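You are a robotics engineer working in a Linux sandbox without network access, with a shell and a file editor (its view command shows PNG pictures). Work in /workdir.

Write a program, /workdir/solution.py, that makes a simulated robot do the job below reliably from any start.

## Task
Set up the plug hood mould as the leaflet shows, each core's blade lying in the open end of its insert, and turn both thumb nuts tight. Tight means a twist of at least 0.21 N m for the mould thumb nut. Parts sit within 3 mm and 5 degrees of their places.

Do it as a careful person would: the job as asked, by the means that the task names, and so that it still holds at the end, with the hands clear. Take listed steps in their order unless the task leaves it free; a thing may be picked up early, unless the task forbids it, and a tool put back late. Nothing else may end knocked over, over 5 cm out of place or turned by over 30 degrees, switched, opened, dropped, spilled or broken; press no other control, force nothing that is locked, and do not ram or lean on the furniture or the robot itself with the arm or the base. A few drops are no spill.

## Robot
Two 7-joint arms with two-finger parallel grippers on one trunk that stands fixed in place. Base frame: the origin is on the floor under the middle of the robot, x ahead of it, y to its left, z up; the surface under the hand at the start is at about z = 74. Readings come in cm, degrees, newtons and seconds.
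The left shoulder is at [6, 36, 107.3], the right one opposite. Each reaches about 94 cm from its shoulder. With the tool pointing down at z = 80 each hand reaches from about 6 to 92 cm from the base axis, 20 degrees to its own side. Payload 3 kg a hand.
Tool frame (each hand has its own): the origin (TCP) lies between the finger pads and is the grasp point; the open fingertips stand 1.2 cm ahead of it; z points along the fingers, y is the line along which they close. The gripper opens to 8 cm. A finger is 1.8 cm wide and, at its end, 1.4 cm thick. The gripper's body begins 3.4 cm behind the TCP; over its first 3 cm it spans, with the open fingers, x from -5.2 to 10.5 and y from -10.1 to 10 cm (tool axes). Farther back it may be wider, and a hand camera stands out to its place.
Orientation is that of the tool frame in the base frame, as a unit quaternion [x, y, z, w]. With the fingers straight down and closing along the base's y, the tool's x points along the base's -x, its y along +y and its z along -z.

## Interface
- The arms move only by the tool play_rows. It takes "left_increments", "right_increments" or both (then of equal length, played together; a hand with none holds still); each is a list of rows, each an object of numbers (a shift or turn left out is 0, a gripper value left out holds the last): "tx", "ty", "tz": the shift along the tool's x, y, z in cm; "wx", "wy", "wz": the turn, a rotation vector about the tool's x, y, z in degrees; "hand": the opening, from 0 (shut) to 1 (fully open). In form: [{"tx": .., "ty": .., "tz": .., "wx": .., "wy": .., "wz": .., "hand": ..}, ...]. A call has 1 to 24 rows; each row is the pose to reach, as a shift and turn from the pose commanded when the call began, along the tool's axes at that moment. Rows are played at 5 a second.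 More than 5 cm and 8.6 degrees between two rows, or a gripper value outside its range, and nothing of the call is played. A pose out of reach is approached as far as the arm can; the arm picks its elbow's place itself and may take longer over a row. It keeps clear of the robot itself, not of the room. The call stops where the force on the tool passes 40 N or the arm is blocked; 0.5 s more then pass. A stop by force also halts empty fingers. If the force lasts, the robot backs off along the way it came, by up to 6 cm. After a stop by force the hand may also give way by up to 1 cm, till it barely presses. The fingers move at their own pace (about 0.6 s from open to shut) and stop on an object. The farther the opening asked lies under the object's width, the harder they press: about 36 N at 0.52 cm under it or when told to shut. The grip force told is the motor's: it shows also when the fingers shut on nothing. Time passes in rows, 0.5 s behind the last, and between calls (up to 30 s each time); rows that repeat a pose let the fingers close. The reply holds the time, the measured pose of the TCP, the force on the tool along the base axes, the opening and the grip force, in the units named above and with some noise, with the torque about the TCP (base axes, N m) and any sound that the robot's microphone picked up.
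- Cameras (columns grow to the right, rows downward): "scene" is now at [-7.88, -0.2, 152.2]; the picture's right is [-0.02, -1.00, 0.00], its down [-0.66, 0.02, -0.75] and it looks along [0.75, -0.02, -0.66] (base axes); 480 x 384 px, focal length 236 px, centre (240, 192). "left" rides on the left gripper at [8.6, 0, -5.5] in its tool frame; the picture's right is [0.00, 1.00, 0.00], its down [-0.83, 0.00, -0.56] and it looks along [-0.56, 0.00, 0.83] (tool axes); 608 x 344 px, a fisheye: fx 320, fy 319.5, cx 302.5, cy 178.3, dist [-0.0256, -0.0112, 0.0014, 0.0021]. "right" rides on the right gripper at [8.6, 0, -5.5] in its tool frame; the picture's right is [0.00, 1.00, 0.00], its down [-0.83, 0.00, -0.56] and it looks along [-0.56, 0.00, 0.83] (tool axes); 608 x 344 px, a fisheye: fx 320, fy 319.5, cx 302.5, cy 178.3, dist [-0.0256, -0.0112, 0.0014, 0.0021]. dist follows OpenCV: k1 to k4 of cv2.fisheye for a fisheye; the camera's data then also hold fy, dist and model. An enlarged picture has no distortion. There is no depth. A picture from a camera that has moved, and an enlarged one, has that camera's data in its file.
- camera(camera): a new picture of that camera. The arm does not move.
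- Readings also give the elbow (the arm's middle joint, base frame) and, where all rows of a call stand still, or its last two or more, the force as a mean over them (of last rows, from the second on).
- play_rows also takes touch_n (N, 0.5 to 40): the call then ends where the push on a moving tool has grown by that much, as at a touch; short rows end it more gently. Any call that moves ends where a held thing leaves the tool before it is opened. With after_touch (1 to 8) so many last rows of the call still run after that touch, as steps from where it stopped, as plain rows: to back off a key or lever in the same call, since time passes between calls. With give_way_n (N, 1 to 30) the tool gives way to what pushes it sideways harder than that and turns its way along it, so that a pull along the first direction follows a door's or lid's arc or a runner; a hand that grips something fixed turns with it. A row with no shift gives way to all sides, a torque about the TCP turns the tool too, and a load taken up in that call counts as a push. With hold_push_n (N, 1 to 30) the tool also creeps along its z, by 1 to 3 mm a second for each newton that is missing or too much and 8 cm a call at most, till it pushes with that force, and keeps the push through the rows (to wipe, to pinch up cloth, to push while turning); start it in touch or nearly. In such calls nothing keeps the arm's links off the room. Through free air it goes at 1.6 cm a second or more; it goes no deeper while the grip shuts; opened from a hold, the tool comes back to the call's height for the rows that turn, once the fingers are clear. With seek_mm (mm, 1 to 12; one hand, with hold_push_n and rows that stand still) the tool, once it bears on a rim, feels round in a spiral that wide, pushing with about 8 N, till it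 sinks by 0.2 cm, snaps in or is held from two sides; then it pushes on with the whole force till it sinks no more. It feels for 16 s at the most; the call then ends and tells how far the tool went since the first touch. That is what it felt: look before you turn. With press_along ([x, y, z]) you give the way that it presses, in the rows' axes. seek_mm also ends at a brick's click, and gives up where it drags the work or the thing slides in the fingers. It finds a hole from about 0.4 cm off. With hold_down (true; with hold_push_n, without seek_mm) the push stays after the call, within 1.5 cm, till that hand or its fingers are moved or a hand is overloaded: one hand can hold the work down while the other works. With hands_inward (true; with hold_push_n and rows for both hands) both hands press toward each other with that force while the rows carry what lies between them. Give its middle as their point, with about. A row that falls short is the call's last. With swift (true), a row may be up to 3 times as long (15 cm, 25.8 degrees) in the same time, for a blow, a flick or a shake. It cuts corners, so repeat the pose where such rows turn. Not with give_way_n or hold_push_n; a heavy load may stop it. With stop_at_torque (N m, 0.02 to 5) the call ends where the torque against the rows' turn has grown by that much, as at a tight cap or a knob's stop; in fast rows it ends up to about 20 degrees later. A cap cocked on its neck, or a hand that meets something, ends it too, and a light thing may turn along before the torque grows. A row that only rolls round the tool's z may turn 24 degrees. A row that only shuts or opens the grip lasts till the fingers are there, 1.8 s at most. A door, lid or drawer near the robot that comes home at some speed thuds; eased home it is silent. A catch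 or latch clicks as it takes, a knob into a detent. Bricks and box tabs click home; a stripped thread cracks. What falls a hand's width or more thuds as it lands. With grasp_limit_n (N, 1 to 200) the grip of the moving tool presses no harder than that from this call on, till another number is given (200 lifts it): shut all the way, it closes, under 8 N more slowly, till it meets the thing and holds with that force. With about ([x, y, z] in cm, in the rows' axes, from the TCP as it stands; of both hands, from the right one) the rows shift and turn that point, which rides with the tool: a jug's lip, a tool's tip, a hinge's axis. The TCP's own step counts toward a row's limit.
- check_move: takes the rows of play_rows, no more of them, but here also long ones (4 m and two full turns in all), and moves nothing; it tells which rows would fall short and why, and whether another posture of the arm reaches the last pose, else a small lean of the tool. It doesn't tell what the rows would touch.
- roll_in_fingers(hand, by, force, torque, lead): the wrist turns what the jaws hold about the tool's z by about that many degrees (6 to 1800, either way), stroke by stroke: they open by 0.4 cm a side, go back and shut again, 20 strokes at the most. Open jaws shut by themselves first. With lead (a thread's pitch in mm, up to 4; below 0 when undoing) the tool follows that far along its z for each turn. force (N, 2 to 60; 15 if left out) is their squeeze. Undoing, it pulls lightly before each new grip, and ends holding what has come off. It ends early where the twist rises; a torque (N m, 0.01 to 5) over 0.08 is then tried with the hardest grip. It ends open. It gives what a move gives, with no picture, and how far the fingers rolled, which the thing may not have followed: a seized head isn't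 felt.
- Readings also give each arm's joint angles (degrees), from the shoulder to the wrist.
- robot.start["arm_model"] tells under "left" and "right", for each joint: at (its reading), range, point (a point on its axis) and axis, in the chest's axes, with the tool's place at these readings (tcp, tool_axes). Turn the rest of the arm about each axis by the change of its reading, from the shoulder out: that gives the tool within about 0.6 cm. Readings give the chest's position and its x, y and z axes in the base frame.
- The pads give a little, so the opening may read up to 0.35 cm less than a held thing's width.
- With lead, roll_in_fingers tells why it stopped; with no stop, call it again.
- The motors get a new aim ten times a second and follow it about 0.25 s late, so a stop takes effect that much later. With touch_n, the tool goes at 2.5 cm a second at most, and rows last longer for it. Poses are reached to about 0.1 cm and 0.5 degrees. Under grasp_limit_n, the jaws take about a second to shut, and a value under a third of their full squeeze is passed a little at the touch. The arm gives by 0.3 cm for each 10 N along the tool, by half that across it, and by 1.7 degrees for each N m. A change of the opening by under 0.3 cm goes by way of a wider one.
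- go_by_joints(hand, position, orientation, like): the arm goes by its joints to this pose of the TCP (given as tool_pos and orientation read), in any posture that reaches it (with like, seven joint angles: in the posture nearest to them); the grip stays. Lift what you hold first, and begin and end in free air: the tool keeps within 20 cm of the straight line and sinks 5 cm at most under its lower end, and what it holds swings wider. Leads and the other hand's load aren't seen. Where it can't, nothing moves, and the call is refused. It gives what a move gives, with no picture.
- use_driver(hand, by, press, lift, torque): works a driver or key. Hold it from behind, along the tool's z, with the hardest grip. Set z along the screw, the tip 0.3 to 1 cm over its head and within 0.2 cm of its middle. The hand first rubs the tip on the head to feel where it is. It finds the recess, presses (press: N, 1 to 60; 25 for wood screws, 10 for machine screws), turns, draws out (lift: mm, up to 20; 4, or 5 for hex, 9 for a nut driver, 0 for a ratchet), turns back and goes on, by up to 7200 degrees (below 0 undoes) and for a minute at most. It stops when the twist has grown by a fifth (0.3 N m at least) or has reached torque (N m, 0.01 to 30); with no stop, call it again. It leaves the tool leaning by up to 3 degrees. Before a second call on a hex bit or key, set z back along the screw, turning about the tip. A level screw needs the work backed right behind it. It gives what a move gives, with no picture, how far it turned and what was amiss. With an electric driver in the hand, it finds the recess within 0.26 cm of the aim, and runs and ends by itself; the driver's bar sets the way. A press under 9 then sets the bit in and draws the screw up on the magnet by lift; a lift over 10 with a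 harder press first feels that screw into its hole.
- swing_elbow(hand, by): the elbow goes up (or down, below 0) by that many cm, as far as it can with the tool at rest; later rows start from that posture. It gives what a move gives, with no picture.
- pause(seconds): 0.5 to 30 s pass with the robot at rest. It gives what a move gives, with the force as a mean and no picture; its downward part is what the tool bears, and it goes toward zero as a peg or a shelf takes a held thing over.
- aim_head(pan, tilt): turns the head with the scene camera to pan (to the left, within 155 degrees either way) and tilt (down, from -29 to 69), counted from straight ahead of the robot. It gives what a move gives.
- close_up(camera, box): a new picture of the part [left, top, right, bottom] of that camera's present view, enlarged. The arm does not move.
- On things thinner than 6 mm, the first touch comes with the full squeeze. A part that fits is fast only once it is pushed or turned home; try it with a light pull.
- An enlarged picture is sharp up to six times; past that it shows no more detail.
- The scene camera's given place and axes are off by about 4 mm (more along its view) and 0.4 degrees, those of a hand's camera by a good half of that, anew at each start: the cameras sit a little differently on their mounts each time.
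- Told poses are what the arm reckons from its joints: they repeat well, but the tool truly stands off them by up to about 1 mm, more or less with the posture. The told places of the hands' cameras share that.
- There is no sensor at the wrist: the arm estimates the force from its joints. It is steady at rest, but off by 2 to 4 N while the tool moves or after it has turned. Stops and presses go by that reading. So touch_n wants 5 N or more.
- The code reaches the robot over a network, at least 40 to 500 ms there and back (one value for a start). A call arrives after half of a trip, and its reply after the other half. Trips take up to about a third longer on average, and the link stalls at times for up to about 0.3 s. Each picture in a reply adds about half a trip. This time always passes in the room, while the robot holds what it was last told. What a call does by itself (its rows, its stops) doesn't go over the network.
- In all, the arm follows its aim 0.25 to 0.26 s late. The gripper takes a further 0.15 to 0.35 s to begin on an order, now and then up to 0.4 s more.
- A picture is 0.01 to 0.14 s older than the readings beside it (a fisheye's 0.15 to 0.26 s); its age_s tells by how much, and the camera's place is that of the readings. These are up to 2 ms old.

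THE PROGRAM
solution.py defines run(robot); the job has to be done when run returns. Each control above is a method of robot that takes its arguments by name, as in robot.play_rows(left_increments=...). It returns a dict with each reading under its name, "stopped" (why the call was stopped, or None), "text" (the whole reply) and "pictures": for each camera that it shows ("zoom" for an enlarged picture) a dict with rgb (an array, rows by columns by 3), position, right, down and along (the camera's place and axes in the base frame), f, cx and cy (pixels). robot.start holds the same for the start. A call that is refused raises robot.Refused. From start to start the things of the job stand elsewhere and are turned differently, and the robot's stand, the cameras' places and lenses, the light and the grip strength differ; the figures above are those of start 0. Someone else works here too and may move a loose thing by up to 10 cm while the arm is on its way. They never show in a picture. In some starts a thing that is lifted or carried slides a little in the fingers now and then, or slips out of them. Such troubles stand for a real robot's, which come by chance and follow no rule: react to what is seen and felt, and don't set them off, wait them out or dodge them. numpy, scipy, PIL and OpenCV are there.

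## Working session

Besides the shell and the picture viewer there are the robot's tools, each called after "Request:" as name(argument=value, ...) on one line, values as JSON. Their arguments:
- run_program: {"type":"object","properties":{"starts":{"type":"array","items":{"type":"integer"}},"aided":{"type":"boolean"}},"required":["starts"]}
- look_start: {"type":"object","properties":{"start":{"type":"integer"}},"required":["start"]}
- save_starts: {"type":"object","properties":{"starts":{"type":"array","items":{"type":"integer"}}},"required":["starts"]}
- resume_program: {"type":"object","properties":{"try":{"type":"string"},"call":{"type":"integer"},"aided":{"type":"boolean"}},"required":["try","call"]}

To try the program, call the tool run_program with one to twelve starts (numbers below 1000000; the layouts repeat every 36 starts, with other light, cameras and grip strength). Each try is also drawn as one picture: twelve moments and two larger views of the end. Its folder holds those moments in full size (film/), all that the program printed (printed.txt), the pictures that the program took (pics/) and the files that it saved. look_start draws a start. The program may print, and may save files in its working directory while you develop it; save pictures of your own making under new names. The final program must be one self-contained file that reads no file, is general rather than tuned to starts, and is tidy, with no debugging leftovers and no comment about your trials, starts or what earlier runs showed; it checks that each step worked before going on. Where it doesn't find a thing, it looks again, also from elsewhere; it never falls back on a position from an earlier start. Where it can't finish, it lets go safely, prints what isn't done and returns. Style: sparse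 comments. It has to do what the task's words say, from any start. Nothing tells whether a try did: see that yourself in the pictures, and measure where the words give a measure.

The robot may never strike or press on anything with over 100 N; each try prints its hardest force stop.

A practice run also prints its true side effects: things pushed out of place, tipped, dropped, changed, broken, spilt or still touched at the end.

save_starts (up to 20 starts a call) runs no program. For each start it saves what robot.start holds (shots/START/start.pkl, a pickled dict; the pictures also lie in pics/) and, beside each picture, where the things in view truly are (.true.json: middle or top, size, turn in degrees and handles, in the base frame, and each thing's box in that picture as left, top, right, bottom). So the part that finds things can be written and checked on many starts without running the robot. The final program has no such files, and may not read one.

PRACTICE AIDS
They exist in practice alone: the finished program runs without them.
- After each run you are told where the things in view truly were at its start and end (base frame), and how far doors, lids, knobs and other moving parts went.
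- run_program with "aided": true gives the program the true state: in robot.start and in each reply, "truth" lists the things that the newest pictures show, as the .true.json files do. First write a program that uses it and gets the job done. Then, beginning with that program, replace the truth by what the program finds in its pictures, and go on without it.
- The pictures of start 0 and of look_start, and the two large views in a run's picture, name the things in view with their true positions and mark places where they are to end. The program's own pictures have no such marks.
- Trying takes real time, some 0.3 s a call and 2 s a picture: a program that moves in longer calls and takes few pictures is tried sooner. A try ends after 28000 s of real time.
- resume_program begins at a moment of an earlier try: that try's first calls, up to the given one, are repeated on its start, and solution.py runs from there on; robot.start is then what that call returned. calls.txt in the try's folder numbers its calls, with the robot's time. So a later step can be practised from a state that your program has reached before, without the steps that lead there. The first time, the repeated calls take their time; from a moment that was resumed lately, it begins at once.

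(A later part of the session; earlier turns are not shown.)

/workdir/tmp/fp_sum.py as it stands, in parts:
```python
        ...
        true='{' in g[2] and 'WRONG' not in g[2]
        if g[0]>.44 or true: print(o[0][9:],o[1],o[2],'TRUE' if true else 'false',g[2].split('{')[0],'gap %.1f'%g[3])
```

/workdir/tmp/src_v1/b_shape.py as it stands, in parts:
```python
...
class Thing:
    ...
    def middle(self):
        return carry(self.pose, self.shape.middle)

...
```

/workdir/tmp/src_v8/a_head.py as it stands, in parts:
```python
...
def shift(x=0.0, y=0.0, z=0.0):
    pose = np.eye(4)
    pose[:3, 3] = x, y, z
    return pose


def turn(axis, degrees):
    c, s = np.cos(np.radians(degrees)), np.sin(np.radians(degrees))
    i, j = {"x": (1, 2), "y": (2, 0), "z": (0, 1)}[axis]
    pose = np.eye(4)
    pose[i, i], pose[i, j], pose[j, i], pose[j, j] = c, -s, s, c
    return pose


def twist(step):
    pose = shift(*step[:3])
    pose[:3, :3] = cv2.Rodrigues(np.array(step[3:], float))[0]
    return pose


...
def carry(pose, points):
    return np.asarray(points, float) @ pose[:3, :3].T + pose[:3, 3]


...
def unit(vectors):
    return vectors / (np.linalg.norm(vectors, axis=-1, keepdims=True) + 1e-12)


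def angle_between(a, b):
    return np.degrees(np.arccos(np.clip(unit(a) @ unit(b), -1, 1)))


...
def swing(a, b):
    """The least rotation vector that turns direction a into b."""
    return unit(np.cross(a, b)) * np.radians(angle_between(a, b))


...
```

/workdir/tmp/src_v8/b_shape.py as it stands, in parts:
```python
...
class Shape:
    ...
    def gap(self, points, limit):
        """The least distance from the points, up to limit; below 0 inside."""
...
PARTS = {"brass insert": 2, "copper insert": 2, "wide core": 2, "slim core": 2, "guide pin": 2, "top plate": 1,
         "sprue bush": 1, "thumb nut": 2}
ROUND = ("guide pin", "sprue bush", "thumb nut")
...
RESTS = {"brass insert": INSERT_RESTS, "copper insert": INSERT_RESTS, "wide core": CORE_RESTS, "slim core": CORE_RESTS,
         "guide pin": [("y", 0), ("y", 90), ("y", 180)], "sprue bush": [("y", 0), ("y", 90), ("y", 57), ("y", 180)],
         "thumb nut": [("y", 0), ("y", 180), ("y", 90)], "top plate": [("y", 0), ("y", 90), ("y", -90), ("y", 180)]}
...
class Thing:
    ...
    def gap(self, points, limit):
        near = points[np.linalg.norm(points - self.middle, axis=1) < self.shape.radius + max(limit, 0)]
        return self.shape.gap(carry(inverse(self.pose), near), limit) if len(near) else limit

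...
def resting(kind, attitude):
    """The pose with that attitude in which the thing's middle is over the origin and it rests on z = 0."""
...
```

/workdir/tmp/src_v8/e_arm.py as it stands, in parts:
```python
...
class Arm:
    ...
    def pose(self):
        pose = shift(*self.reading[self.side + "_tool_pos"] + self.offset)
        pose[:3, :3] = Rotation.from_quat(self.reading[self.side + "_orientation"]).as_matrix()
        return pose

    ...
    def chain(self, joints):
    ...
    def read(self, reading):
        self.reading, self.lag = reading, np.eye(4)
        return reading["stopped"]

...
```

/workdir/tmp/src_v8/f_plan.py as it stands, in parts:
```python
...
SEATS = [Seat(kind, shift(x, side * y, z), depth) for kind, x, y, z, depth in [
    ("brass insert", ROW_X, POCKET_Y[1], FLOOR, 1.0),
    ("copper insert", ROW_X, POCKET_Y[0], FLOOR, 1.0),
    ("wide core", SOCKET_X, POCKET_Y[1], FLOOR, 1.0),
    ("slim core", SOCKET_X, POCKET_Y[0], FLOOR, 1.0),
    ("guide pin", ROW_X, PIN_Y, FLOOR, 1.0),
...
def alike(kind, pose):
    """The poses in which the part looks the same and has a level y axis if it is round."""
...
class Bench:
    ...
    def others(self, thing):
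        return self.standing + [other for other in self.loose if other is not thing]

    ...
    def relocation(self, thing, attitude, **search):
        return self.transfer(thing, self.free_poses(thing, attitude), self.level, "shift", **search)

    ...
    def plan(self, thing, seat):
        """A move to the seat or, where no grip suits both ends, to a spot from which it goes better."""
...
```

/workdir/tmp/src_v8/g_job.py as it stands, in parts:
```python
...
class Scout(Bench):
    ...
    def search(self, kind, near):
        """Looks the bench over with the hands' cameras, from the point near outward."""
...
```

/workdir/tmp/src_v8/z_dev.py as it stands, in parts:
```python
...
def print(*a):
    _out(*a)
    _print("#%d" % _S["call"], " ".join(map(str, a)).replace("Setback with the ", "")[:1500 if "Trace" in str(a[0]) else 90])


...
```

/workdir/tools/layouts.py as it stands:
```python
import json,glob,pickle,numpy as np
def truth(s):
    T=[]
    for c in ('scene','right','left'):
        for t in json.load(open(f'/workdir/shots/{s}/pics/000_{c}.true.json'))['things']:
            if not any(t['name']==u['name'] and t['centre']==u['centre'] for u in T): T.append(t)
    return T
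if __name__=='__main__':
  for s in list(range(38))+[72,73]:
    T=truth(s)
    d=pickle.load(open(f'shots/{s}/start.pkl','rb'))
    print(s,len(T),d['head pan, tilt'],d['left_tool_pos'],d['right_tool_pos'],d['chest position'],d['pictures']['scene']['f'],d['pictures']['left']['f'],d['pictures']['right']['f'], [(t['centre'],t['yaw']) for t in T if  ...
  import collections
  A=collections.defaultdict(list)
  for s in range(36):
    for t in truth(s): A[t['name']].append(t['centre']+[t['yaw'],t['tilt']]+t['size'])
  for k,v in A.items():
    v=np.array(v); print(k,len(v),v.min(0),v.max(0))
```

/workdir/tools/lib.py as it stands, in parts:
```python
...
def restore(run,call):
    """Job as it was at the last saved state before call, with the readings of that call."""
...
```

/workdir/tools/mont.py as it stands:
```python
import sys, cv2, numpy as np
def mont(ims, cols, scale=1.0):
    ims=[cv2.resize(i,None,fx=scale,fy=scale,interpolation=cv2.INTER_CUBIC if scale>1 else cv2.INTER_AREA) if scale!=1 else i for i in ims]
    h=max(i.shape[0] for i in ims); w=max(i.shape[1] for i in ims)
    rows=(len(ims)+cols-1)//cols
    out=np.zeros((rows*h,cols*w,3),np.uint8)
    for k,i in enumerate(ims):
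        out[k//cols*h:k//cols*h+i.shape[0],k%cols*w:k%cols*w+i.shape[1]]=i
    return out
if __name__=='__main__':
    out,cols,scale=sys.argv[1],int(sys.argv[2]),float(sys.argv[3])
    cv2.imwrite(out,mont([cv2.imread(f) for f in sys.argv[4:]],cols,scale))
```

```bash
cd /workdir; cat src/f_plan.py
```

```text
# ---------------------------------------------------------------- planning

Seat = namedtuple("Seat", "kind pose depth")  # the pose on the bolster, and from how far above it the part is guided
Hold = namedtuple("Hold", "pose width cost slant")  # the tool in the part's frame, and its further slant while it closes
Move = namedtuple("Move", "cost arm thing hold pick opening target release way")  # way: seat, shift, drag or rake

SEATS = [Seat(kind, shift(x, side * y, z), depth) for kind, x, y, z, depth in [
    ("brass insert", ROW_X, POCKET_Y[1], FLOOR, 1.0),
    ("copper insert", ROW_X, POCKET_Y[0], FLOOR, 1.0),
    ("wide core", SOCKET_X, POCKET_Y[1], FLOOR, 1.0),
    ("slim core", SOCKET_X, POCKET_Y[0], FLOOR, 1.0),
    ("guide pin", ROW_X, PIN_Y, FLOOR, 1.0),
    ("top plate", ROW_X, 0, PLATE_TOP - 1.6, 3.4),
    ("sprue bush", ROW_X, 0, PLATE_TOP - 1.1, 1.1),
    ("thumb nut", ROW_X, STUD_Y, PLATE_TOP, STUD_TOP - PLATE_TOP)] for side in (-1, 1)[:PARTS[kind]]]

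# Two opposite faces of a part: a frame between them with y across, the width, their extent in x and z, the best point.
Grip = namedtuple("Grip", "frame width face best cost")
CROSSWISE, LENGTHWISE, ENDWISE = np.eye(4), turn("z", 90), turn("x", 90)
POOR_HOLD = 2.6  # from this cost on, a part is rather drawn along the bench than lifted


def core_grips(blade):
    grips = [Grip(CROSSWISE, 1.6, (-0.8, 0.8, 0, 3.2), (0, 2.6), 0), Grip(LENGTHWISE, 1.6, (-0.8, 0.8, 3, 3.2), (0, 3.3), 0.7),
             Grip(shift(1.8) @ LENGTHWISE, 5.2, (-blade, blade, 1.9, 2.1), (0, 2), 0.7),
             Grip(shift(z=1.6) @ ENDWISE, 3.2, (-0.8, 0.8, -0.8, 0.8), (0, 0), 0.2)]
    for x in (3, 4.1):
        grips.append(Grip(CROSSWISE, 2 * blade, (2.8, 4.4, 1.9, 2.1), (x, 2), x / 2))
        grips.append(Grip(shift(z=2) @ ENDWISE, 0.48, (2.8, 4.4, -blade, blade), (x, 0), x / 3))
        for askew in (turn("z", angle) for angle in (-36, -24, -12, 12, 24, 36)):
            width = (2 * blade + 2.2 * abs(askew[1, 0])) / askew[0, 0]
            grips.append(Grip(shift(x) @ askew, width, (-0.2, 0.2, 1.8, 2.2), (0, 2), POOR_HOLD + x / 10))
    for askew in (turn("z", angle) for angle in (-45, -22, 22, 45)):
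        grips.append(Grip(askew, 1.6 * np.abs(askew[0, :2]).sum(), (0, 0, 0.3, 3.1), (0, 2.5), 1.6))
    return grips


INSERT_GRIPS = [Grip(LENGTHWISE, 4, (-1.2, 1.2, 0, 2), (0, 1.6), 0), Grip(CROSSWISE, 2.4, (-2, 2, 0, 2), (0, 1.6), 0.2),
                Grip(shift(z=1) @ ENDWISE, 2, (-2, 2, -1.2, 1.2), (0, 0), 0.8)]
GRIPS = {"brass insert": INSERT_GRIPS, "copper insert": INSERT_GRIPS, "wide core": core_grips(0.58),
         "slim core": core_grips(0.33), "guide pin": [Grip(CROSSWISE, 1.2, (0, 0, 0.3, 3.3), (0, 2.8), 0)],
         "top plate": [Grip(LENGTHWISE, 4.4, (x - 0.3, x + 0.3, 0.4, 1.3), (x, 1.5), abs(x) / 10) for x in (0, -7, 7, -11, 11)],
         "sprue bush": [Grip(CROSSWISE, 2.8, (0, 0, 1.1, 2.45), (0, 2.1), 0),
                        Grip(shift(z=1.23) @ ENDWISE, 2.45, (-0.5, 0.5, -0.5, 0.5), (0, 0), 0.8)],
         "thumb nut": [Grip(CROSSWISE, 3, (0, 0, 0.53, 1.57), (0, 1.4), 0),
                       Grip(shift(z=0.79) @ ENDWISE, 1.57, (-0.6, 0.6, -0.6, 0.6), (0, 0), 0.8)]}
PAD, PAD_HALF, HOVER, MOST_LEAN = 0.33, 0.875, 6.0, 68
TIGHT, ROOMY = np.array([0.06, 0.12, 0.1]), np.array([0.6, 2.0, 3.0])  # room for the fingers, the hand and the arm


def bite(pads, attitude, face):
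    """How deeply square pads with these middles overlap the face."""
    low, high, axes = np.array(face[::2]), np.array(face[1::2]), attitude[:3:2, :3:2]
    off, half = pads[..., ::2] - (low + high) / 2, (high - low) / 2
    return np.minimum(PAD_HALF + half @ np.abs(axes) - np.abs(off @ axes), PAD_HALF * np.abs(axes[0]).sum() + half - np.abs(off)).min(-1)


def holds_between(kind, floors, square, step):
    """Holds that keep the fingers above two planes of the part's frame: the surface it leaves and the one it goes to."""
    holds, ticks = [], np.arange(-22, 13) * 0.1
    offsets = grid([0] if square and kind in ("top plate", "thumb nut") else ticks[10:], [0], ticks)
    for grip in GRIPS[kind]:
        if abs(wrap(4 * heading(grip.frame))) > 1 and (square or floors[:, 2].min() < 0.99):
            continue  # a grip askew only serves to move a standing part
        points, planes = offsets + (grip.best[0], 0, grip.best[1]), floors @ grip.frame
        points = points[bite(points, np.eye(4), grip.face) > 0]
        heights, astray = points @ planes[:, :3].T + planes[:, 3], np.linalg.norm(points[:, ::2] - grip.best, axis=1)
        slants = [0] if square else np.arange(-22.5, 23, step) * (0.55 if grip.width > 2 else 1.3)
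        for flip, pitch, slant in itertools.product((0, 180), np.arange(0, 360, step), slants):
            attitude = turn("z", flip) @ turn("y", pitch)
            ups = planes[:, :3] @ (attitude @ turn("x", slant))[:3, :3]
            if ups[:, 2].max() > -np.cos(np.radians(MOST_LEAN)):
                continue
            free = heights + ((fingers(grip.width + 0.8 + 0.6 * bool(slant)) - UP * PAD) @ ups.T).min(0)
            uneven = grip.width / 2 * np.tan(np.radians(slant)) * attitude[:3, 2]
            depth = bite(np.array([points - uneven, points + uneven]), attitude, grip.face).min(0)
            cost = (grip.cost + 0.4 * astray + 3 * np.maximum(PAD_HALF - depth, 0) + (1 + abs(slant) / 15) * bool(slant)
                    + 2 * np.maximum(0.3 - free, 0).sum(1))
            cost[(free.min(1) < 0.13) | (depth < 0.39)] = np.inf
            if cost.min() < np.inf:
                half = turn("x", slant / 2)  # the part may or may not square itself to slanted pads
                holds += [Hold(grip.frame @ shift(*points[i]) @ attitude @ half @ shift(z=-PAD), grip.width, cost[i],
                               about(UP * PAD, half)) for i in {(cost - k * free.sum(1)).argmin() for k in (0, 0.8, 5)}]
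    return holds


def lean_of(tools):
    return np.degrees(np.arccos(np.clip(-tools[..., 2, 2], -1, 1)))


def alike(kind, pose):
    """The poses in which the part looks the same and has a level y axis if it is round."""
    if kind not in ROUND:
        return [pose, pose @ turn("z", 180)] if kind == "top plate" else [pose]
    if abs(pose[2, 2]) > 0.98:
        return [pose @ turn("z", spin - heading(pose)) for spin in range(0, 360, 15)]
    return [pose @ turn("z", np.degrees(np.arctan2(pose[2, 1], pose[2, 0])))]


class Bench:
    """What is known to stand where, and the ways of the hands among it."""

    def __init__(self, arms):
        self.arms, self.active, self.shifts = arms, None, 0
        self.level, self.bolster = BENCH_HEIGHT, None
        self.fixtures, self.loose, self.done = [], [], []
        self.setbacks = []  # for each one with the present part: the arm at work and the pose it was bound for

    @property
    def seated(self):
        return [Thing(seat.kind, self.bolster.pose @ seat.pose) for seat in self.done]

    @property
    def due(self):
        """The next part, as it is to sit."""
        seat = SEATS[len(self.done)]
        return Thing(seat.kind, self.bolster.pose @ seat.pose)

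    @property
    def standing(self):
        return [self.bolster] + self.fixtures + self.seated

    def perched(self, thing):
        return thing.low[2] > self.level + 0.5

    def gap(self, points, things, limit):
        low, high = points.min(0), points.max(0)
        for thing in things:
            if max((low - thing.high).max(), (thing.low - high).max()) < max(limit, 0):
                limit = thing.gap(points, limit)
        return limit

    def room(self, tool, near, links, things, limits=ROOMY):
        hand = carry(tool, HAND)
        return np.array([self.gap(carry(tool, near), things, limits[0]),
                         self.gap(hand, things, min(limits[1], hand[:, 2].min() - self.level)),
                         self.gap(links, things, min(limits[2] + LINK_RADIUS, links[:, 2].min() - self.level)) - LINK_RADIUS])

    def effort(self, arm, tool, part, openings, others):
        """How awkward it is to have the fingers round the part there, and the best of the openings."""
        best, hand = (np.inf, None), carry(tool, HAND)
        if hand[:, 2].min() < self.level + TIGHT[1] or self.gap(hand, others + [part], TIGHT[1]) < TIGHT[1]:
            return best
        distance, angle = separation(arm.pose, tool)
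        seed = arm.joints if distance < 9 and angle < 20 else None
        joints = arm.posture(tool, seed)
        if joints is None or arm.posture(shift(z=HOVER) @ tool, seed) is None:
            return best
        failures = sum(who is arm and np.less(separation(where, tool), (8, 12)).all() for who, where in self.setbacks)
        for rank, opening in enumerate(openings):
            tips = carry(tool, fingers(opening))
            if tips[:, 2].min() < self.level + 0.12 or part.gap(tips, 0.2) < 0.12:
                continue
            room = self.room(tool, fingers(opening), arm.links(joints), others)
            if (room > TIGHT).all():
                cramp = 1.5 * ((1 - room / ROOMY) ** 2).sum() + 20 * max(0.55 - room[1:].min(), 0)
                best = min(best, (arm.strain(joints) + cramp + 0.15 * rank + max(failures - 1, 0), opening))
            if room[0] >= ROOMY[0] or (room[1:] <= TIGHT[1:]).any():
                break
        return best

    def screened(self, arm, tool, part):
        """Whether something stands between the hand's camera and the part."""
        eye, top = carry(tool @ arm.mount, (0, 0, 0)) + 3 * UP, np.array([[*part.middle[:2], part.high[2] - 0.3]])
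        return any(other.gap(top, 1) > 0.65 and other.hides(top, eye, 0.6)[0] for other in self.standing)

    def others(self, thing):
        return self.standing + [other for other in self.loose if other is not thing]

    def landing(self, arm, thing, hold, start, targets):
        """The easiest target for a held part: the effort, the target and the opening that lets go."""
        best = np.inf, None, None
        for turning, i in sorted((separation(start, pose @ hold.pose)[1] / 600, i) for i, pose in enumerate(targets)):
            if turning < best[0] and arm.reaches(targets[i] @ hold.pose):
                effort, release = self.effort(arm, targets[i] @ hold.pose, Thing(thing.kind, targets[i]),
                                              hold.width + np.array([1.2, 0.7, 0.4]), self.others(thing))
                if effort + turning < best[0]:
                    effort += 2 * self.screened(arm, targets[i] @ hold.pose, Thing(thing.kind, targets[i]))
                if effort + turning < best[0]:
                    best = effort + turning, targets[i], release
        return best

    def transfer(self, thing, targets, floor, way, ceiling=np.inf, step=7.5):
        """The easiest move with one grip to any of the targets, which are all tilted alike, if it costs under ceiling."""
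        starts, options, best = np.array(alike(thing.kind, thing.pose)), [], None
        floors = np.array([starts[0][2] - (0, 0, 0, thing.low[2]), targets[0][2] - (0, 0, 0, floor)])
        most = {"thumb nut": 1, "top plate": 8}.get(thing.kind, 62) if way == "seat" else MOST_LEAN
        for hold in holds_between(thing.kind, floors, way == "seat", step):
            picks, ends = starts[:(len(starts) + 1) // 2] @ hold.pose @ hold.slant, np.array(targets) @ hold.pose
            leans = np.array([lean_of(picks[0]), lean_of(ends[0])])
            if leans[1] > most or abs(hold.pose[1, 3]) > 3 and way != "drag":
                continue
            cost = hold.cost + (leans / 60 + (leans / 50) ** 2).sum() + ((leans[1] / 32) ** 2 if way == "seat" else 2.5)
            options += [(cost + 0.3 * (arm is not self.active), arm, hold, picks[arm.reaches(picks)])
                        for arm in self.arms if arm.reaches(picks).any() and arm.reaches(ends).any()]
        others = self.others(thing)
        for cost, arm, hold, picks in sorted(options, key=lambda option: option[0]):
            if cost >= ceiling:
                break
            if thing.shape.gap(carry(hold.pose @ inverse(hold.slant), fingers(hold.width + 0.5)), 0.1) < 0.1:
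                continue
            ways = []
            for tool in picks:
                effort, opening = self.effort(arm, tool, thing, hold.width + np.array([2.2, 1.4, 0.8]), others)
                ways.append((cost + effort + separation(arm.pose, tool)[1] / 400, tool, opening))
            cost, pick, opening = min(ways, key=lambda option: option[0])
            effort, target, release = self.landing(arm, thing, hold, pick, targets if cost < ceiling else [])
            if cost + effort < ceiling:
                best = Move(cost + effort, arm, thing, hold, pick, opening, target, release, way)
                ceiling = 0.93 * best.cost
        return best

    def free_poses(self, thing, attitude):
        """Poses at a free spot in front of the bolster, or beside it."""
        others, long = self.others(thing), thing.kind == "top plate"
        outline = grid([0], np.linspace(-12, 12, 13) if long else [0], [1])
        spots = carry(self.bolster.pose, grid(np.arange(-22, 5, 2), np.arange(-24, 25, 2), [0]))
        wish = 0.8 * carry(self.bolster.pose, (-18, 0, 0)) + 0.2 * thing.middle
        spot = max(spots, key=lambda at: 8 * self.gap(at + outline, others, 6) + 3 * self.gap(at + outline, self.standing, 13)
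                   - np.linalg.norm(at - wish))
        poses = [resting(thing.kind, turn("z", yaw) @ attitude) for yaw in range(0, 360, 180 if long else 15)]
        least = min(pose[0, 2] for pose in poses)  # a lying part is stood up most easily with its top toward the robot
        return [shift(spot[0], spot[1], self.level) @ pose for pose in poses if pose[0, 2] < least + 1.1]

    def slid_poses(self, thing, distance):
        """The poses that the part can be drawn to, that far toward the robot."""
        if self.perched(thing):
            return []
        others, outline = self.others(thing), carry(thing.pose, thing.shape.points)
        slides = [distance * turn("z", bearing)[:3, 0] for bearing in (180, 155, 205, 130, 230, 105, 255)]
        return [shift(*slide) @ thing.pose for slide in slides if self.gap(outline + slide, [self.bolster], 3) > 1.2
                and all(self.gap(outline + t * slide, others, 1) > 0.5 for t in np.linspace(0.2, 1, 6))]

    def seating(self, thing, seat):
        floor = seat.pose[2, 3] + self.level + (seat.depth if seat.depth < 2 else 0)
        return self.transfer(thing, alike(thing.kind, self.bolster.pose @ seat.pose), floor, "seat")

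    def relocation(self, thing, attitude, **search):
        return self.transfer(thing, self.free_poses(thing, attitude), self.level, "shift", **search)

    def drag(self, thing, seat):
        """A move that draws the plate nearer by one end, if it can to where its middle is within reach."""
        moves, place = [], self.loose.index(thing)
        for target in (pose for distance in (9, 7, 5.5, 4, 2.5) for pose in self.slid_poses(thing, distance)):
            move = self.transfer(thing, [target], self.level, "drag")
            if move:
                self.loose[place] = Thing(thing.kind, target)
                after = self.seating(self.loose[place], seat) or self.relocation(self.loose[place], np.eye(4))
                self.loose[place] = thing
                moves.append(move._replace(cost=move.cost + (after.cost if after else target[0, 3])))
        return min(moves, key=lambda move: move.cost, default=None)

    def dragged(self, move):
        """The same grip, used to draw the part out into the open without lifting it, where there is room for that."""
        thing, options = move.thing, [(np.inf, move)]
        for target in (pose for distance in (9, 6, 3.5) for pose in self.slid_poses(thing, distance)):
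            slide = target[:3, 3] - thing.pose[:3, 3]
            efforts = [self.effort(move.arm, shift(*part) @ move.pick, Thing(thing.kind, shift(*part) @ thing.pose), [move.opening],
                                   self.others(thing))[0] for part in np.linspace(slide / 6, slide, 6)]
            gain = slide @ unit(carry(self.bolster.pose, (-18, 0, 0)) - thing.middle)
            options.append((np.mean(efforts) - gain, move._replace(target=target, release=move.opening, way="drag")))
        return min(options, key=lambda option: option[0])[1]

    def rake(self, thing):
        """A move in which one finger of the open hand draws the part out toward the open."""
        moves, others, bulk = [], self.others(thing), carry(thing.pose, thing.shape.skin.mean(0))
        for target, side, askew, pitch in itertools.product(self.slid_poses(thing, 7) + self.slid_poses(thing, 3.5),
                                                            (1, -1), (0, -12, 12), range(-45, 46, 15)):
            slide = target[:3, 3] - thing.pose[:3, 3]
            pick = turn("z", np.degrees(np.arctan2(slide[1], slide[0])) + 90 * side + askew) @ DOWN @ turn("y", pitch)
            pick[:3, 3] = bulk - carry(pick, (0, 4 * side, PAD))
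            pick[2, 3] += self.level + 0.3 - carry(pick, fingers(8))[:, 2].min()
            tips = carry(pick, fingers(8))
            pusher = tips[(tips - bulk) @ unit(slide) < 4]
            back = next((way for way in np.outer(np.arange(4, -1, -0.15), -unit(slide)) if thing.gap(pusher + way, 1) < 0.55), None)
            if back is None or thing.gap((tips + back)[tips[:, 2] < self.level + 1], 1) > 0.7:
                continue  # pushed so high up, it would tip over
            path = [shift(*back + t * slide) @ pick for t in (0, 0.35, 0.7, 1.05)]
            for arm in (arm for arm in self.arms if arm.reaches(path[0])):
                cost = max(self.effort(arm, tool, Thing(thing.kind, tool @ inverse(path[0]) @ thing.pose), [8], others)[0] for tool in path)
                cost += 6 + abs(pitch) / 45 + abs(askew) / 30 + 0.35 * slide @ unit(thing.middle - carry(self.bolster.pose, (-18, 0, 0)))
                moves.append(Move(cost, arm, thing, Hold(inverse(thing.pose) @ path[0], 8, 0, np.eye(4)), path[0], 8, target, 8, "rake"))
        return min((move for move in moves if move.cost < np.inf), key=lambda move: move.cost, default=None)

    def righting(self, thing, attitude, ceiling=np.inf):
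        """A move that turns the part to the attitude, or so nearly that it settles there when let go."""
        best, tilting = None, swing(attitude[2, :3], alike(thing.kind, thing.pose)[0][2, :3])
        for short in (0, 7.5, 15)[:1 if np.linalg.norm(tilting) < 1.2 else 2 if thing.kind == "guide pin" else 3]:
            move = self.relocation(thing, attitude @ twist(np.r_[0, 0, 0, -np.radians(short) * unit(tilting)]), ceiling=ceiling - short / 4)
            if move:
                best, ceiling = move, move.cost + short / 4
        return best

    def plan(self, thing, seat):
        """A move to the seat or, where no grip suits both ends, to a spot from which it goes better."""
        move = self.seating(thing, seat)
        if not move or move.cost > 3:
            move = self.righting(thing, np.eye(4), move.cost - 1.5 * self.shifts if move else np.inf) or move
        if thing.kind == "top plate" and thing.tilt < 5 and (not move or move.cost > 7):
            return self.drag(thing, seat) or move
        sides = [("y", 90), ("y", -90)] if thing.kind in ROUND else [("x", 90), ("x", -90), ("y", -90)]
        for side in sides + [("y", 180)] * int(thing.tilt < 172) if thing.tilt > 110 else ():
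            move = move or self.righting(thing, turn(*side))
        if not move or thing.tilt < 5 and move.cost > 9:
            attitude = alike(thing.kind, thing.pose)[0]
            move = (not move and self.relocation(thing, attitude, ceiling=9)
                    or self.relocation(thing, attitude, ceiling=move.cost if move else np.inf, step=2.5) or move)
        if not move or move.hold.cost >= POOR_HOLD and angle_between(move.target[2, :3], thing.pose[2, :3]) < 5:
            move = min(filter(None, [move and self.dragged(move), self.rake(thing)]), key=lambda option: option.cost, default=None)
        return move

    def route(self, arm, goal, near):
        """Poses that take the tool to the goal, as low as clears everything. near: the fingers and their load."""
        start, end = arm.pose, arm.posture(goal)
        if end is None:
            raise Setback("a pose is out of reach")
        roll = -arm.sign * np.degrees(end[6] - arm.joints[6] + (end[4] * np.cos(end[5]) - arm.joints[4] * np.cos(arm.joints[5])))
        front = carry(self.bolster.pose, (-6, 8 * arm.sign, 12))
        best = np.inf, None
        for via in (None, start[:3, 3], goal[:3, 3], (start[:3, 3] + goal[:3, 3]) / 2, front):
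            corners = [start, start.copy(), goal.copy(), goal]
            if via is not None:
                corners[1][:3, 3] = corners[2][:3, 3] = via
            poses = [start] + [pose for a, b, hint in zip(corners, corners[1:], (None, roll, None))
                               if not np.allclose(a, b) for pose in between(a, b, 2.5, 7, hint)]
            best = min(best, self.lifted(arm, poses, near), key=lambda option: option[0])
            if best[0] < 12:
                break
        if best[1] is None:
            raise Setback("there is no clear way for the arm")
        return best[1]

    def lifted(self, arm, poses, near):
        """Raises the poses over what is in the way. Gives a cost and the raised path."""
        things, wish = self.standing + self.loose, np.array([1.5, 2.0, 2.0])
        joints, lifts, squeeze = arm.joints, [], 0
        for i, pose in enumerate(poses):
            joints = arm.posture(pose, joints)
            if joints is None:
                return np.inf, None
            links, tried = arm.links(joints), []
            least = max(self.level + 4.6 - carry(pose, near)[:, 2].min(), 0)
            for lift in least + np.array([0, 1, 2, 3, 4, 5.5, 7, 9, 12, 15, 18, 22]):
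                room = self.room(shift(z=lift) @ pose, near, links + UP * lift, things, wish)
                if room.min() > (0.3 if 0 < i < len(poses) - 1 else 0):
                    tried.append((lift + 16 * (1 - room / wish).max() ** 2, lift))
                if tried and min(tried)[0] < lift + 1:
                    break
            if not tried:
                return np.inf, None
            lifts.append(min(tried)[1])
            squeeze = max(squeeze, min(tried)[0] - lifts[-1])
        apart = np.abs(np.subtract.outer(np.arange(len(poses)), np.arange(len(poses))))
        lifts = np.maximum((np.array(lifts) - 0.7 * np.maximum(apart - 1, 0)).max(1), 0)
        path = [poses[0]] + [shift(z=lift) @ pose for lift, pose in zip(lifts, poses)] + [poses[-1]]
        return (lifts.max() + 2 * squeeze + len(poses) / 15,
                [pose for a, b in zip(path, path[1:]) for pose in between(a, b, 2.8)])
```

```bash
cd /workdir; grep -n "" runs/027_start231/trace.txt | awk -F'#' '{split($2,a," "); if (a[1]>=205 && a[1]<=262) print}' | cut -c1-260 | head -60; cat tools/lib.py | head -70
```

```text
276:#211 load [ 0.   -0.03  0.01 -0.01 -0.03 -0.  ] 0.680 slid [-0.02 -0.04  0.03 -0.02  0.1  -0.  ] 0.676 guide pin[64.33  7.12 79.59] h90 t0 s0.68 e0.0 {0.03 -0.08 -0.01 h0 T0} v211_052_load.jpg
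277:#211 aim [ 0.   -0.02  0.03  0.01  0.02  0.25] [0.84 1.  ] v211_053_aim.jpg
280:#213 short [ 0.04  0.06 -0.01] [0. 0.] 
283:#216 aim [ 0.01 -0.03 -0.02  0.04 -0.06  0.21] [0.78 1.  ] v216_054_aim.jpg
284:#216 seat guide pin[64.36  7.15 77.49] h0 t0 s0.60 e2.3 {0.06 -0.05 -0.01 h0 T0} [0.03 0.02 0.  ] [guide pin[64.37  7.35 78.46] h-0 t5 s0.37 e1.1 {WRONG 0.07 0.15 0.96 h0 T0}; guide pin[64.36  6.97 77.49] h0 t180 s0.45 e1.7 {WRONG 0.06 -0.23 -0.01 h0 T0}] 
285:#216 ===== top plate@0.0 
286:#216 plan top plate[74.93 -1.06 74.89] h0 t0 s0.93 e27.6 {-0.07 -0.06 0.09 h0 T0} top plate@0.0 -> Move(right c1.39 w4.4 hc0.1 open6.6/5.6 pick y90 l0 end y90 l0 SEAT sl0 at[0.  0.  1.3]) (0.2s) 
288:#218 look [top plate[75.02 -1.05 74.82] h0 t0 s0.94 e46.1 {0.02 -0.05 0.02 h0 T0}; top plate[75.02 -1.05 74.83] h0 t0 s0.93 e46.0 {0.02 -0.05 0.03 h0 T0}; top plate[75.02 -0.98 75.19] h-180 t180 s0.95 e33.0 {WRONG 0.02 0.02 0.39 h0 T0}] v218_056_look.jpg
289:#218 inspect right top plate[74.93 -1.06 74.89] h0 t0 s0.93 e27.6 {-0.07 -0.06 0.09 h0 T0} -> top plate[75.02 -1.05 74.82] h0 t0 s0.94 e46.1 {0.02 -0.05 0.02 h0 T0} (0.7s) 
290:#218 plan top plate[75.02 -1.05 74.82] h0 t0 s0.94 e46.1 {0.02 -0.05 0.02 h0 T0} top plate@0.0 -> Move(right c1.54 w4.4 hc0.1 open6.6/5.6 pick y90 l0 end y90 l0 SEAT sl0 at[0.  0.  1.3]) (0.2s) 
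302:#234 found [top plate[71.44 -1.21 74.81] h-0 t0 s0.92 e49.6 {-0.06 -0.11 0.01 h-0 T0}; sprue bush[ 50.58 -17.04  75.24] h0 t0 s0.80 e12.1 {-0.02 -0.04 0.04 h0 T0}; thumb nut[81.87 -1.05 74.8 ] h0 t0 s0.73 e8.2 {-0.03 -0.05 -0.00 h0 T0}; thumb nut[ 50.82 -1
303:#234 survey [leaflet[94.62 -2.78 86.99] h-1 t0 s0.83 e41.8; leaflet[ 95.97 -70.6   86.91] h-0 t0 s0.72 e22.5; rack[ 69.92 -36.66  86.01] h-0 t0 s0.65 e98.5; pin block[78.01 18.63 74.91] h0 t0 s0.84 e29.4; bush block[ 77.42 -20.72  74.81] h-0 t0 s0.89 e20.9
304:#234 recover top plate@0.0 -> None (23.4s) 
305:#234 ===== top plate@0.0 
306:#234 plan top plate[71.44 -1.21 74.81] h-0 t0 s0.92 e49.6 {-0.06 -0.11 0.01 h-0 T0} top plate@0.0 -> None (1.9s) 
309:#237 look [thumb nut[81.99 -1.02 74.79] h0 t0 s0.74 e8.4 {0.09 -0.02 -0.01 h0 T0}; thumb nut[81.98 -1.02 74.8 ] h0 t0 s0.74 e8.4 {0.08 -0.02 -0.00 h0 T0}] v237_058_look.jpg
310:#237 inspect right thumb nut[81.87 -1.05 74.8 ] h0 t0 s0.73 e8.2 {-0.03 -0.05 -0.00 h0 T0} -> thumb nut[81.99 -1.02 74.79] h0 t0 s0.74 e8.4 {0.09 -0.02 -0.01 h0 T0} (0.3s) 
318:#245 load [ 0.02 -0.04 -0.01 -0.03  0.17  0.01] 0.725 slid [ 0.16 -0.05 -0.12 -0.07  1.11  0.02] 0.747 thumb nut[45.06 -1.18 76.27] h15 t0 s0.72 e0.0 {0.06 -0.08 -0.03 h0 T0} v245_059_load.jpg
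323:#249 set_down right [45.03 -1.03 74.01 -0.   -0.   15.  ] 4.200 -> None (0.1s) 
324:#249 ===== top plate@0.0 
325:#249 plan top plate[71.44 -1.21 74.81] h-0 t0 s0.92 e49.6 {-0.06 -0.11 0.01 h-0 T0} top plate@0.0 -> None (1.7s) 
331:#259 found [top plate[71.44 -1.21 74.81] h-0 t0 s0.72 e29.8 {-0.06 -0.11 0.01 h-0 T0}; sprue bush[ 50.58 -17.05  75.24] h0 t0 s0.81 e12.2 {-0.02 -0.05 0.04 h0 T0}; thumb nut[ 50.83 -11.15  74.8 ] h0 t0 s0.70 e8.3 {0.03 -0.05 -0.00 h0 T0}] 
332:#259 survey [leaflet[94.62 -2.79 86.99] h-1 t0 s0.83 e41.8; leaflet[ 95.98 -70.61  86.92] h-0 t0 s0.73 e22.8; rack[ 69.91 -36.67  86.01] h-0 t0 s0.65 e98.4; pin block[78.01 18.62 74.91] h0 t0 s0.83 e29.2; bush block[ 77.42 -20.73  74.81] h-1 t0 s0.89 e21.0
333:#259 recover top plate@0.0 -> None (21.4s) 
334:#259 ===== top plate@0.0 
335:#259 plan top plate[71.44 -1.21 74.81] h-0 t0 s0.72 e29.8 {-0.06 -0.11 0.01 h-0 T0} top plate@0.0 -> None (2.0s) 
import pickle,sys,time,glob,json
sys.path.insert(0,'/workdir/tools')
for _f in sorted(glob.glob('/workdir/src/[a-y]_*.py')): exec(compile(open(_f).read(),_f,'exec'))
from mont import mont
from layouts import truth
np.set_printoptions(precision=2,suppress=True,linewidth=200)
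NAMES={'brass cavity insert':'brass insert','copper cavity insert':'copper insert','wide core pin':'wide core','slim core pin':'slim core','guide pin':'guide pin','mould top plate':'top plate','sprue bush':'sprue bush','mould thumb nut':'thumb nut'}
def true_things(s):
    return [(NAMES[t['name']],np.array(t['centre']),t['yaw']+90,t['tilt']) for t in truth(s%36) if t['name'] in NAMES]
def true_bolster(s):
    T=truth(s%36)
    for n,d in(('mould bolster',(0,0)),('guide rod',(9.5,-32.9)),('return spring',(3,-32.9)),('nylon spacer',(-3,-32.9))):
        c=[t['centre'] for t in T if t['name']==n]
        if c: c=max(c,key=lambda c:c[1]); return np.array([c[0]-d[0],c[1]-d[1],74.])
def draw(view,things,im=None,col=(0,255,0),label=True):
    if im is None: im=(255*(np.clip(view.rgb[:,:,::-1],0,255)/255.)**.75).astype(np.uint8).copy()
    for t in things:
        for u in np.round(traced(view,t.shape,inverse(view.pose)@t.pose)[1]).astype(int): im[u[1],u[0]]=col
        u=view.project(t.middle).astype(int)
        if label: cv2.putText(im,'%s %.2f'%(t.kind[:5],t.score),(int(u[0])-25,int(u[1])-22),0,0.4,(0,255,255),1)
    return im
def old_mosaic(s):
    V=pickle.load(open(f'/workdir/runs/008_start{s}/survey.pkl','rb')); I=[p['rgb'].astype(np.float32) for p in V]
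    def g(a,b): return np.median((a.sum(1)+1)/(b.sum(1)+1))
    I[1]*=g(I[4][0],I[1][-1]); I[0]*=g(I[1][:,0],I[0][:,-1]); I[2]*=g(I[1][:,-1],I[2][:,0]); I[3]*=g(I[4][:,0],I[3][:,-1]); I[5]*=g(I[4][:,-1],I[5][:,0])
    return dict(V[0],rgb=np.vstack([np.hstack(I[:3]),np.hstack(I[3:])]))
def note(*a,**k): pass
exec(open('/workdir/src/z_dev.py').read().split('_print = print')[0])
class FakeRobot:
    Refused=RuntimeError
    def __init__(s,n): s.start=pickle.load(open(f'/workdir/shots/{n}/start.pkl','rb'))
def true_job(s):
    j=Job(FakeRobot(s)); B=true_bolster(s); j.bolster=Thing('bolster',shift(*B))
    j.fixtures=[Thing(k,shift(*B+(x,y,0))) for k,x,y in(('leaflet',25,0),('leaflet',25.2,-58.7),('pin block',15,19.7),('bush block',14.5,-19.7),('rack',7,-35.7))]
    for k,c,yaw,tilt in true_things(s):
        j.loose.append(Thing(k,shift(c[0],c[1],74)@resting(k,turn('z',yaw)@turn('y',90 if tilt>45 else 0))))
    return j
def restore(run,call):
    """Job as it was at the last saved state before call, with the readings of that call."""
    start,log=pickle.load(open(f'/workdir/runs/{run}/log.pkl','rb'))
    r=FakeRobot(0); r.start=start; j=Job(r)
    f=[f for f in sorted(glob.glob(f'/workdir/runs/{run}/state_*.pkl')) if int(f[-7:-4])<=call][-1]; st=pickle.load(open(f,'rb'))
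    for a,m,o in zip(j.arms,st['mend'],st.get('offset',np.zeros((2,3)))):
        a.mend=m; a.offset=o; a.reading=[l[2] for l in log[:call] if 'left_tool_pos' in l[2]][-1]
    j.head_mend,j.level,j.bolster=st['head'],st['level'],Thing('bolster',st['bolster'])
    j.fixtures,j.loose=[Thing(*t) for t in st['fixtures']],[Thing(*t) for t in st['loose']]
    j.done,j.active=SEATS[:st['done']],next((a for a in j.arms if a.side==st['active']),None); j.log=log
    return j
_LOGS={}
def runlog(run):
    if run not in _LOGS: _LOGS[run]=pickle.load(open(f'/workdir/runs/{run}/log.pkl','rb'))[1]
    return _LOGS[run]
def picture(run,call):
    log=runlog(run); n=sum('zoom' in l[3] for l in log[:call])
    f=sorted(glob.glob(f'/workdir/runs/{run}/pics/*_zoom.png'),key=lambda f:int(f.split('/')[-1].split('_')[0]))[n-1]
    return dict(log[call-1][3]['zoom'],rgb=cv2.imread(f)[:,:,::-1])
```

```bash
cd /workdir; cat > tmp/pl.py <<'E'
import glob,re
n=0
for r in sorted(glob.glob('runs/0[12]*')):
    try: P=open(r+'/printed.txt').read(); T=open(r+'/trace.txt').read().split('\n')
    except: continue
    n+=1
    for m in re.finditer(r'#(\d+) top plate: (.*)',P):
        if 'held thing' in m[2] or 'not in the fingers' in m[2]:
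            c=int(m[1]); 
            before=[l for l in T if l.startswith('#') and int(l[1:].split()[0])<=c and ' plan top plate' in l][-1]
            after=[l for l in T if l.startswith('#') and int(l[1:].split()[0])>c and ' plan top plate' in l][:1]
            b=[l for l in T if 'seat brass' in l][0]
            bx=float(re.search(r'\[ ?([\d.]+)',b)[1])-1.3
            print(r[5:],c,m[2][:18],'bx %.0f'%bx,re.search(r'\[.*?\] h\S+ t\S+',before)[0],'=>',[re.search(r'\[.*?\] h\S+ t\S+',a)[0]+a.split('->')[1][:70] for a in after])
print(n)
E
python3 tmp/pl.py; cat tmp/mc.py; grep -n "top plate" src/b_shape.py; sed -n '/^def resting/,/^$/p' src/b_shape.py
```

```text
019_start63 214 stopped in row 9 ( bx 63 [51.04 17.68 74.8 ] h2 t0 => ['[55.43 15.58 74.79] h1 t0 Move(left c5.86 w4.4 hc1.2 open6.6/5.6 pick y-89 l0 end y-89 l0 DRAG ']
021_start142 198 stopped in row 7 ( bx 63 [72.09 -6.59 74.81] h3 t0 => ['[71.94 -6.49 74.76] h4 t0 Move(right c3.31 w4.4 hc0.1 open5.2/5.6 pick y94 l0 end y90 l0 SEAT s']
022_start147 223 stopped in row 7 ( bx 68 [80.04 -3.53 74.82] h-3 t0 => ['[80.04 -3.53 74.82] h-3 t0 Move(right c4.84 w4.4 hc0.1 open6.6/5.6 pick y87 l15 end y90 l15 SHIF']
022_start147 255 stopped in row 5 ( bx 68 [50.04 -1.07 74.87] h-0 t0 => ['[50.04 -1.07 74.87] h-0 t0 Move(right c1.65 w4.4 hc0.1 open6.6/5.6 pick y90 l0 end y90 l0 SEAT s']
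023_start179 314 stopped in row 8 ( bx 68 [50.01 -6.04 74.86] h-0 t0 => ['[51.68 -6.02 74.86] h-0 t0 Move(right c1.35 w4.4 hc0.1 open6.6/5.6 pick y90 l0 end y91 l0 SEAT s']
025_start209 220 stopped in row 5 ( bx 68 [79.51 -1.72 74.74] h-0 t0 => ['[79.9  -1.75 74.71] h-0 t0 Move(right c5.59 w4.4 hc0.1 open6.6/5.6 pick y-90 l23 end y-90 l22 SH']
027_start225 237 stopped in row 7 ( bx 63 [46.25 -5.3  74.84] h-31 t0 => ['[45.19 -4.7  74.83] h-30 t0 Move(right c1.62 w4.4 hc0.1 open6.6/5.6 pick y60 l0 end y90 l0 SEAT s']
027_start230 213 stopped in row 8 ( bx 63 [ 76.53 -10.99  74.81] h4 t0 => ['[ 74.74 -11.1   74.76] h4 t0 Move(right c1.81 w4.4 hc0.1 open6.6/5.6 pick y94 l0 end y90 l0 SEAT s']
027_start231 225 stopped in row 9 ( bx 63 [75.02 -1.05 74.82] h0 t0 => ['[71.44 -1.21 74.81] h-0 t0 None (1.9s) ']
116
exec(open('tools/lib.py').read())
rng=np.random.default_rng(int(sys.argv[1])); n=0; out=Counter()
def settled(kind,pose):
    c=alike(kind,pose)[0]; ups=[turn(a,s*d)[2,:3] for a,d in RESTS[kind] for s in ((1,-1) if kind in ROUND else (1,))]
    a=min(ups,key=lambda u:angle_between(u,c[2,:3])); t=Thing(kind,c)
    return shift(*t.middle[:2],t.low[2])@resting(kind,c@twist(np.r_[0,0,0,swing(a,c[2,:3])]))
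for run in ['018_start%d'%s for s in (13,35,16,25,28,3,6,29)][int(sys.argv[1])::2]:
    j=restore(run,30); ALL=list(j.loose); K=list(PARTS)
    for t0 in ALL:
        if t0.kind=='top plate' or (t0.middle[0]<j.bolster.middle[0]+14 and t0.middle[1]>j.bolster.middle[1]-22): continue
        j.loose=[t for t in ALL if K.index(t.kind)>=K.index(t0.kind)]; j.done=[s for s in SEATS if K.index(s.kind)<K.index(t0.kind)]; i=j.loose.index(t0)
        for k in range(2):
            rest=RESTS[t0.kind][rng.integers(len(RESTS[t0.kind]))]
            t=Thing(t0.kind,shift(*t0.middle[:2]+rng.uniform(-2.5,2.5,2),j.level)@resting(t0.kind,turn('z',rng.uniform(0,360))@turn(*rest)))
            if j.gap(carry(t.pose,t.shape.corners),j.others(t0),1)<0: continue
            j.loose[i]=t; seat=next(x for x in SEATS if x.kind==t.kind); chain=[]; t1=time.time()
            for j.shifts in range(6):
                m=j.plan(j.loose[i],seat)
                chain.append(m and '%s%.0f/%.0f'%(m.way,m.cost,Thing(t.kind,m.target).tilt))
                if not m or m.way=='seat': break
                j.loose[i]=Thing(t.kind,settled(t.kind,m.target))
            j.loose[i]=t0; ok=bool(m) and m.way=='seat'; out[ok]+=1
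            if not ok or len(chain)>3: print(run,t.kind,rest,t.middle-j.bolster.pose[:3,3],round(heading(t.pose)),*chain,'%.0fs'%(time.time()-t1),flush=True)
print(out)
173:    "top plate": plate_shape(),
185:PARTS = {"brass insert": 2, "copper insert": 2, "wide core": 2, "slim core": 2, "guide pin": 2, "top plate": 1,
194:         "thumb nut": [("y", 0), ("y", 180), ("y", 90)], "top plate": [("y", 0), ("y", 90), ("y", -90), ("y", 180)]}
195:DECKS = {"bolster": 2.4, "top plate": 1.6, "pin block": 1.8, "bush block": 1.6, "rack": 3}  # tops that a part may land on
def resting(kind, attitude):
    """The pose with that attitude in which the thing's middle is over the origin and it rests on z = 0."""
    shape, pose = SHAPES[kind], attitude.copy()
    pose[:3, 3] = 0
    x, y, _ = carry(pose, shape.middle)
    return shift(-x, -y, -carry(pose, shape.corners)[:, 2].min()) @ pose
```

```bash
cd /workdir; cat > tmp/mc2.py <<'E'
# parts that have come to rest right beside the bolster
exec(open('tools/lib.py').read())
rng=np.random.default_rng(int(sys.argv[1])); out=Counter()
KINDS=sys.argv[2].split(',') if len(sys.argv)>2 else list(PARTS)
def settled(kind,pose):
    c=alike(kind,pose)[0]; ups=[turn(a,s*d)[2,:3] for a,d in RESTS[kind] for s in ((1,-1) if kind in ROUND else (1,))]
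    a=min(ups,key=lambda u:angle_between(u,c[2,:3])); t=Thing(kind,c)
    return shift(*t.middle[:2],t.low[2])@resting(kind,c@twist(np.r_[0,0,0,swing(a,c[2,:3])]))
for run in ['027_start%d'%s for s in (224,225,226,227,228,229,231,232)][int(sys.argv[1])%2::2]:
    j=restore(run,30); ALL=list(j.loose); K=list(PARTS); j.active=None
    for t0 in ALL:
        if t0.kind not in KINDS: continue
        for k in range(3 if t0.kind=='top plate' else 1):
            j.loose=[t for t in ALL if K.index(t.kind)>=K.index(t0.kind)]; j.done=[s for s in SEATS if K.index(s.kind)<K.index(t0.kind)]; i=j.loose.index(t0)
            for _ in range(30):
                rest=RESTS[t0.kind][rng.integers(len(RESTS[t0.kind]))]; yaw=rng.uniform(0,360)
                if rng.random()<.4: yaw=90*round(yaw/90)+rng.normal(0,3)
                if t0.kind=='top plate': rest,yaw=('y',0),rng.normal(0,2)
                t=Thing(t0.kind,shift(*t0.middle[:2],j.level)@resting(t0.kind,turn('z',yaw)@turn(*rest)))
                d=unit(np.r_[(j.bolster.middle+(0,rng.uniform(-6,6)*(t0.kind!='top plate'),0)-t0.middle)[:2],0]); want=rng.uniform(0,1.5)**2/1.5+.03
                pts=lambda t: carry(t.pose,np.vstack([t.shape.corners,t.shape.points]))
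                while j.gap(pts(t),[j.bolster],3)>want+.05: t=Thing(t.kind,shift(*d*max(.05,j.gap(pts(t),[j.bolster],3)-want-.05))@t.pose)
                if j.gap(pts(t),j.others(t0),1)>0: break
            else: continue
            j.loose[i]=t; seat=next(x for x in SEATS if x.kind==t.kind); chain=[]; t1=time.time()
            for j.shifts in range(6):
                th=j.loose[i]; m=j.plan(th,seat); w=i
                if not m:
                    nb=[o for o in j.loose if 0<np.linalg.norm(o.middle-th.middle)-1<th.shape.radius+5]
                    m=min(filter(None,[j.relocation(o,alike(o.kind,o.pose)[0]) for o in nb]),key=lambda m:m.cost,default=None)
                    if m: w=j.loose.index(m.thing)
                if not m and hasattr(j,'shove'): m=j.shove(th,seat)
                chain.append(m and '%s%s%.0f/%.0f'%('N'*(w!=i),m.way,m.cost,Thing(m.thing.kind,m.target).tilt))
                if not m or m.way=='seat': break
                j.loose[w]=Thing(m.thing.kind,settled(m.thing.kind,m.target))
            ok=bool(m) and m.way=='seat'; out[ok]+=1
            if not ok or len(chain)>3 or len(sys.argv)>2: print(run[9:],t.kind,rest,t.middle-j.bolster.pose[:3,3],round(yaw),'gap %.1f'%want,*chain,'%.0fs'%(time.time()-t1),flush=True)
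print(out)
E
export OMP_NUM_THREADS=1; (timeout 560 python3 tmp/mc2.py 0 > tmp/o0.txt 2>&1 & timeout 560 python3 tmp/mc2.py 1 > tmp/o1.txt 2>&1; wait); cat tmp/o0.txt tmp/o1.txt | cut -c1-200; sed -n 185,196p src/b_shape.py
```

```text
224 top plate ('y', 0) [7.74 0.07 0.8 ] -1 gap 0.6 Nshift6/0 None 3s
224 top plate ('y', 0) [7.51 0.07 0.8 ] -3 gap 0.0 Nshift6/0 None 3s
224 top plate ('y', 0) [7.72 0.07 0.8 ] -1 gap 0.5 Nshift6/0 None 3s
224 thumb nut ('y', 180) [6.1  6.85 0.78] 86 gap 0.2 shift6/180 shift8/105 shift6/15 seat0/0 14s
224 thumb nut ('y', 90) [5.94 1.83 1.5 ] 54 gap 0.1 None 15s
226 top plate ('y', 0) [ 7.3  -0.67  0.8 ] -3 gap 0.0 Nshift3/0 None 3s
226 top plate ('y', 0) [ 8.32 -0.77  0.8 ] -1 gap 1.5 Nshift3/0 None 3s
226 top plate ('y', 0) [ 7.11 -0.66  0.8 ] 0 gap 0.4 Nshift3/0 None 3s
228 top plate ('y', 0) [ 7.15 -1.27  0.8 ] 1 gap 0.2 Nshift3/0 Nshift4/0 None 5s
228 top plate ('y', 0) [ 8.29 -1.47  0.8 ] 0 gap 1.5 Nshift3/0 Nshift4/0 None 5s
228 top plate ('y', 0) [ 8.54 -1.52  0.8 ] 2 gap 1.4 Nshift3/0 Nshift4/0 None 5s
231 top plate ('y', 0) [ 8.19 -0.    0.8 ] 5 gap 0.4 Nshift4/0 None 3s
231 top plate ('y', 0) [ 7.24 -0.    0.8 ] 2 gap 0.2 Nshift4/0 None 4s
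231 top plate ('y', 0) [ 7.05 -0.    0.8 ] -1 gap 0.0 Nshift4/0 None 4s
Counter({True: 51, False: 13})
225 top plate ('y', 0) [-8.17  0.39  0.8 ] 2 gap 1.1 None 137s
225 top plate ('y', 0) [-7.31  0.35  0.8 ] 1 gap 0.5 None 131s
225 top plate ('y', 0) [-6.83  0.33  0.8 ] 0 gap 0.1 None 89s
227 top plate ('y', 0) [ 7.43 -0.    0.8 ] -3 gap 0.0 Nshift4/0 Nshift4/0 None 7s
227 top plate ('y', 0) [ 6.99 -0.    0.8 ] 1 gap 0.1 Nshift4/0 Nshift4/0 None 7s
227 top plate ('y', 0) [ 7.91 -0.    0.8 ] -5 gap 0.2 Nshift4/0 Nshift4/0 None 8s
227 guide pin ('y', 90) [5.41 7.1  0.6 ] 270 gap 0.2 Nshift3/0 None 3s
229 top plate ('y', 0) [ 7.19 -0.11  0.8 ] 3 gap 0.0 Nshift4/0 None 3s
229 top plate ('y', 0) [ 7.94 -0.12  0.8 ] -2 gap 0.6 Nshift4/0 None 3s
229 top plate ('y', 0) [ 7.25 -0.11  0.8 ] -1 gap 0.2 Nshift4/0 None 3s
PARTS = {"brass insert": 2, "copper insert": 2, "wide core": 2, "slim core": 2, "guide pin": 2, "top plate": 1,
         "sprue bush": 1, "thumb nut": 2}
ROUND = ("guide pin", "sprue bush", "thumb nut")

# The ways in which each part can rest on a flat surface; upright comes first.
INSERT_RESTS = [("x", 0), ("x", 90), ("x", -90), ("x", 180), ("y", 90), ("y", -90)]
CORE_RESTS = [("x", 0), ("y", 26), ("x", 90), ("x", -90), ("y", -90), ("y", 180), ("y", 165)]
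RESTS = {"brass insert": INSERT_RESTS, "copper insert": INSERT_RESTS, "wide core": CORE_RESTS, "slim core": CORE_RESTS,
         "guide pin": [("y", 0), ("y", 90), ("y", 180)], "sprue bush": [("y", 0), ("y", 90), ("y", 57), ("y", 180)],
         "thumb nut": [("y", 0), ("y", 180), ("y", 90)], "top plate": [("y", 0), ("y", 90), ("y", -90), ("y", 180)]}
DECKS = {"bolster": 2.4, "top plate": 1.6, "pin block": 1.8, "bush block": 1.6, "rack": 3}  # tops that a part may land on
```

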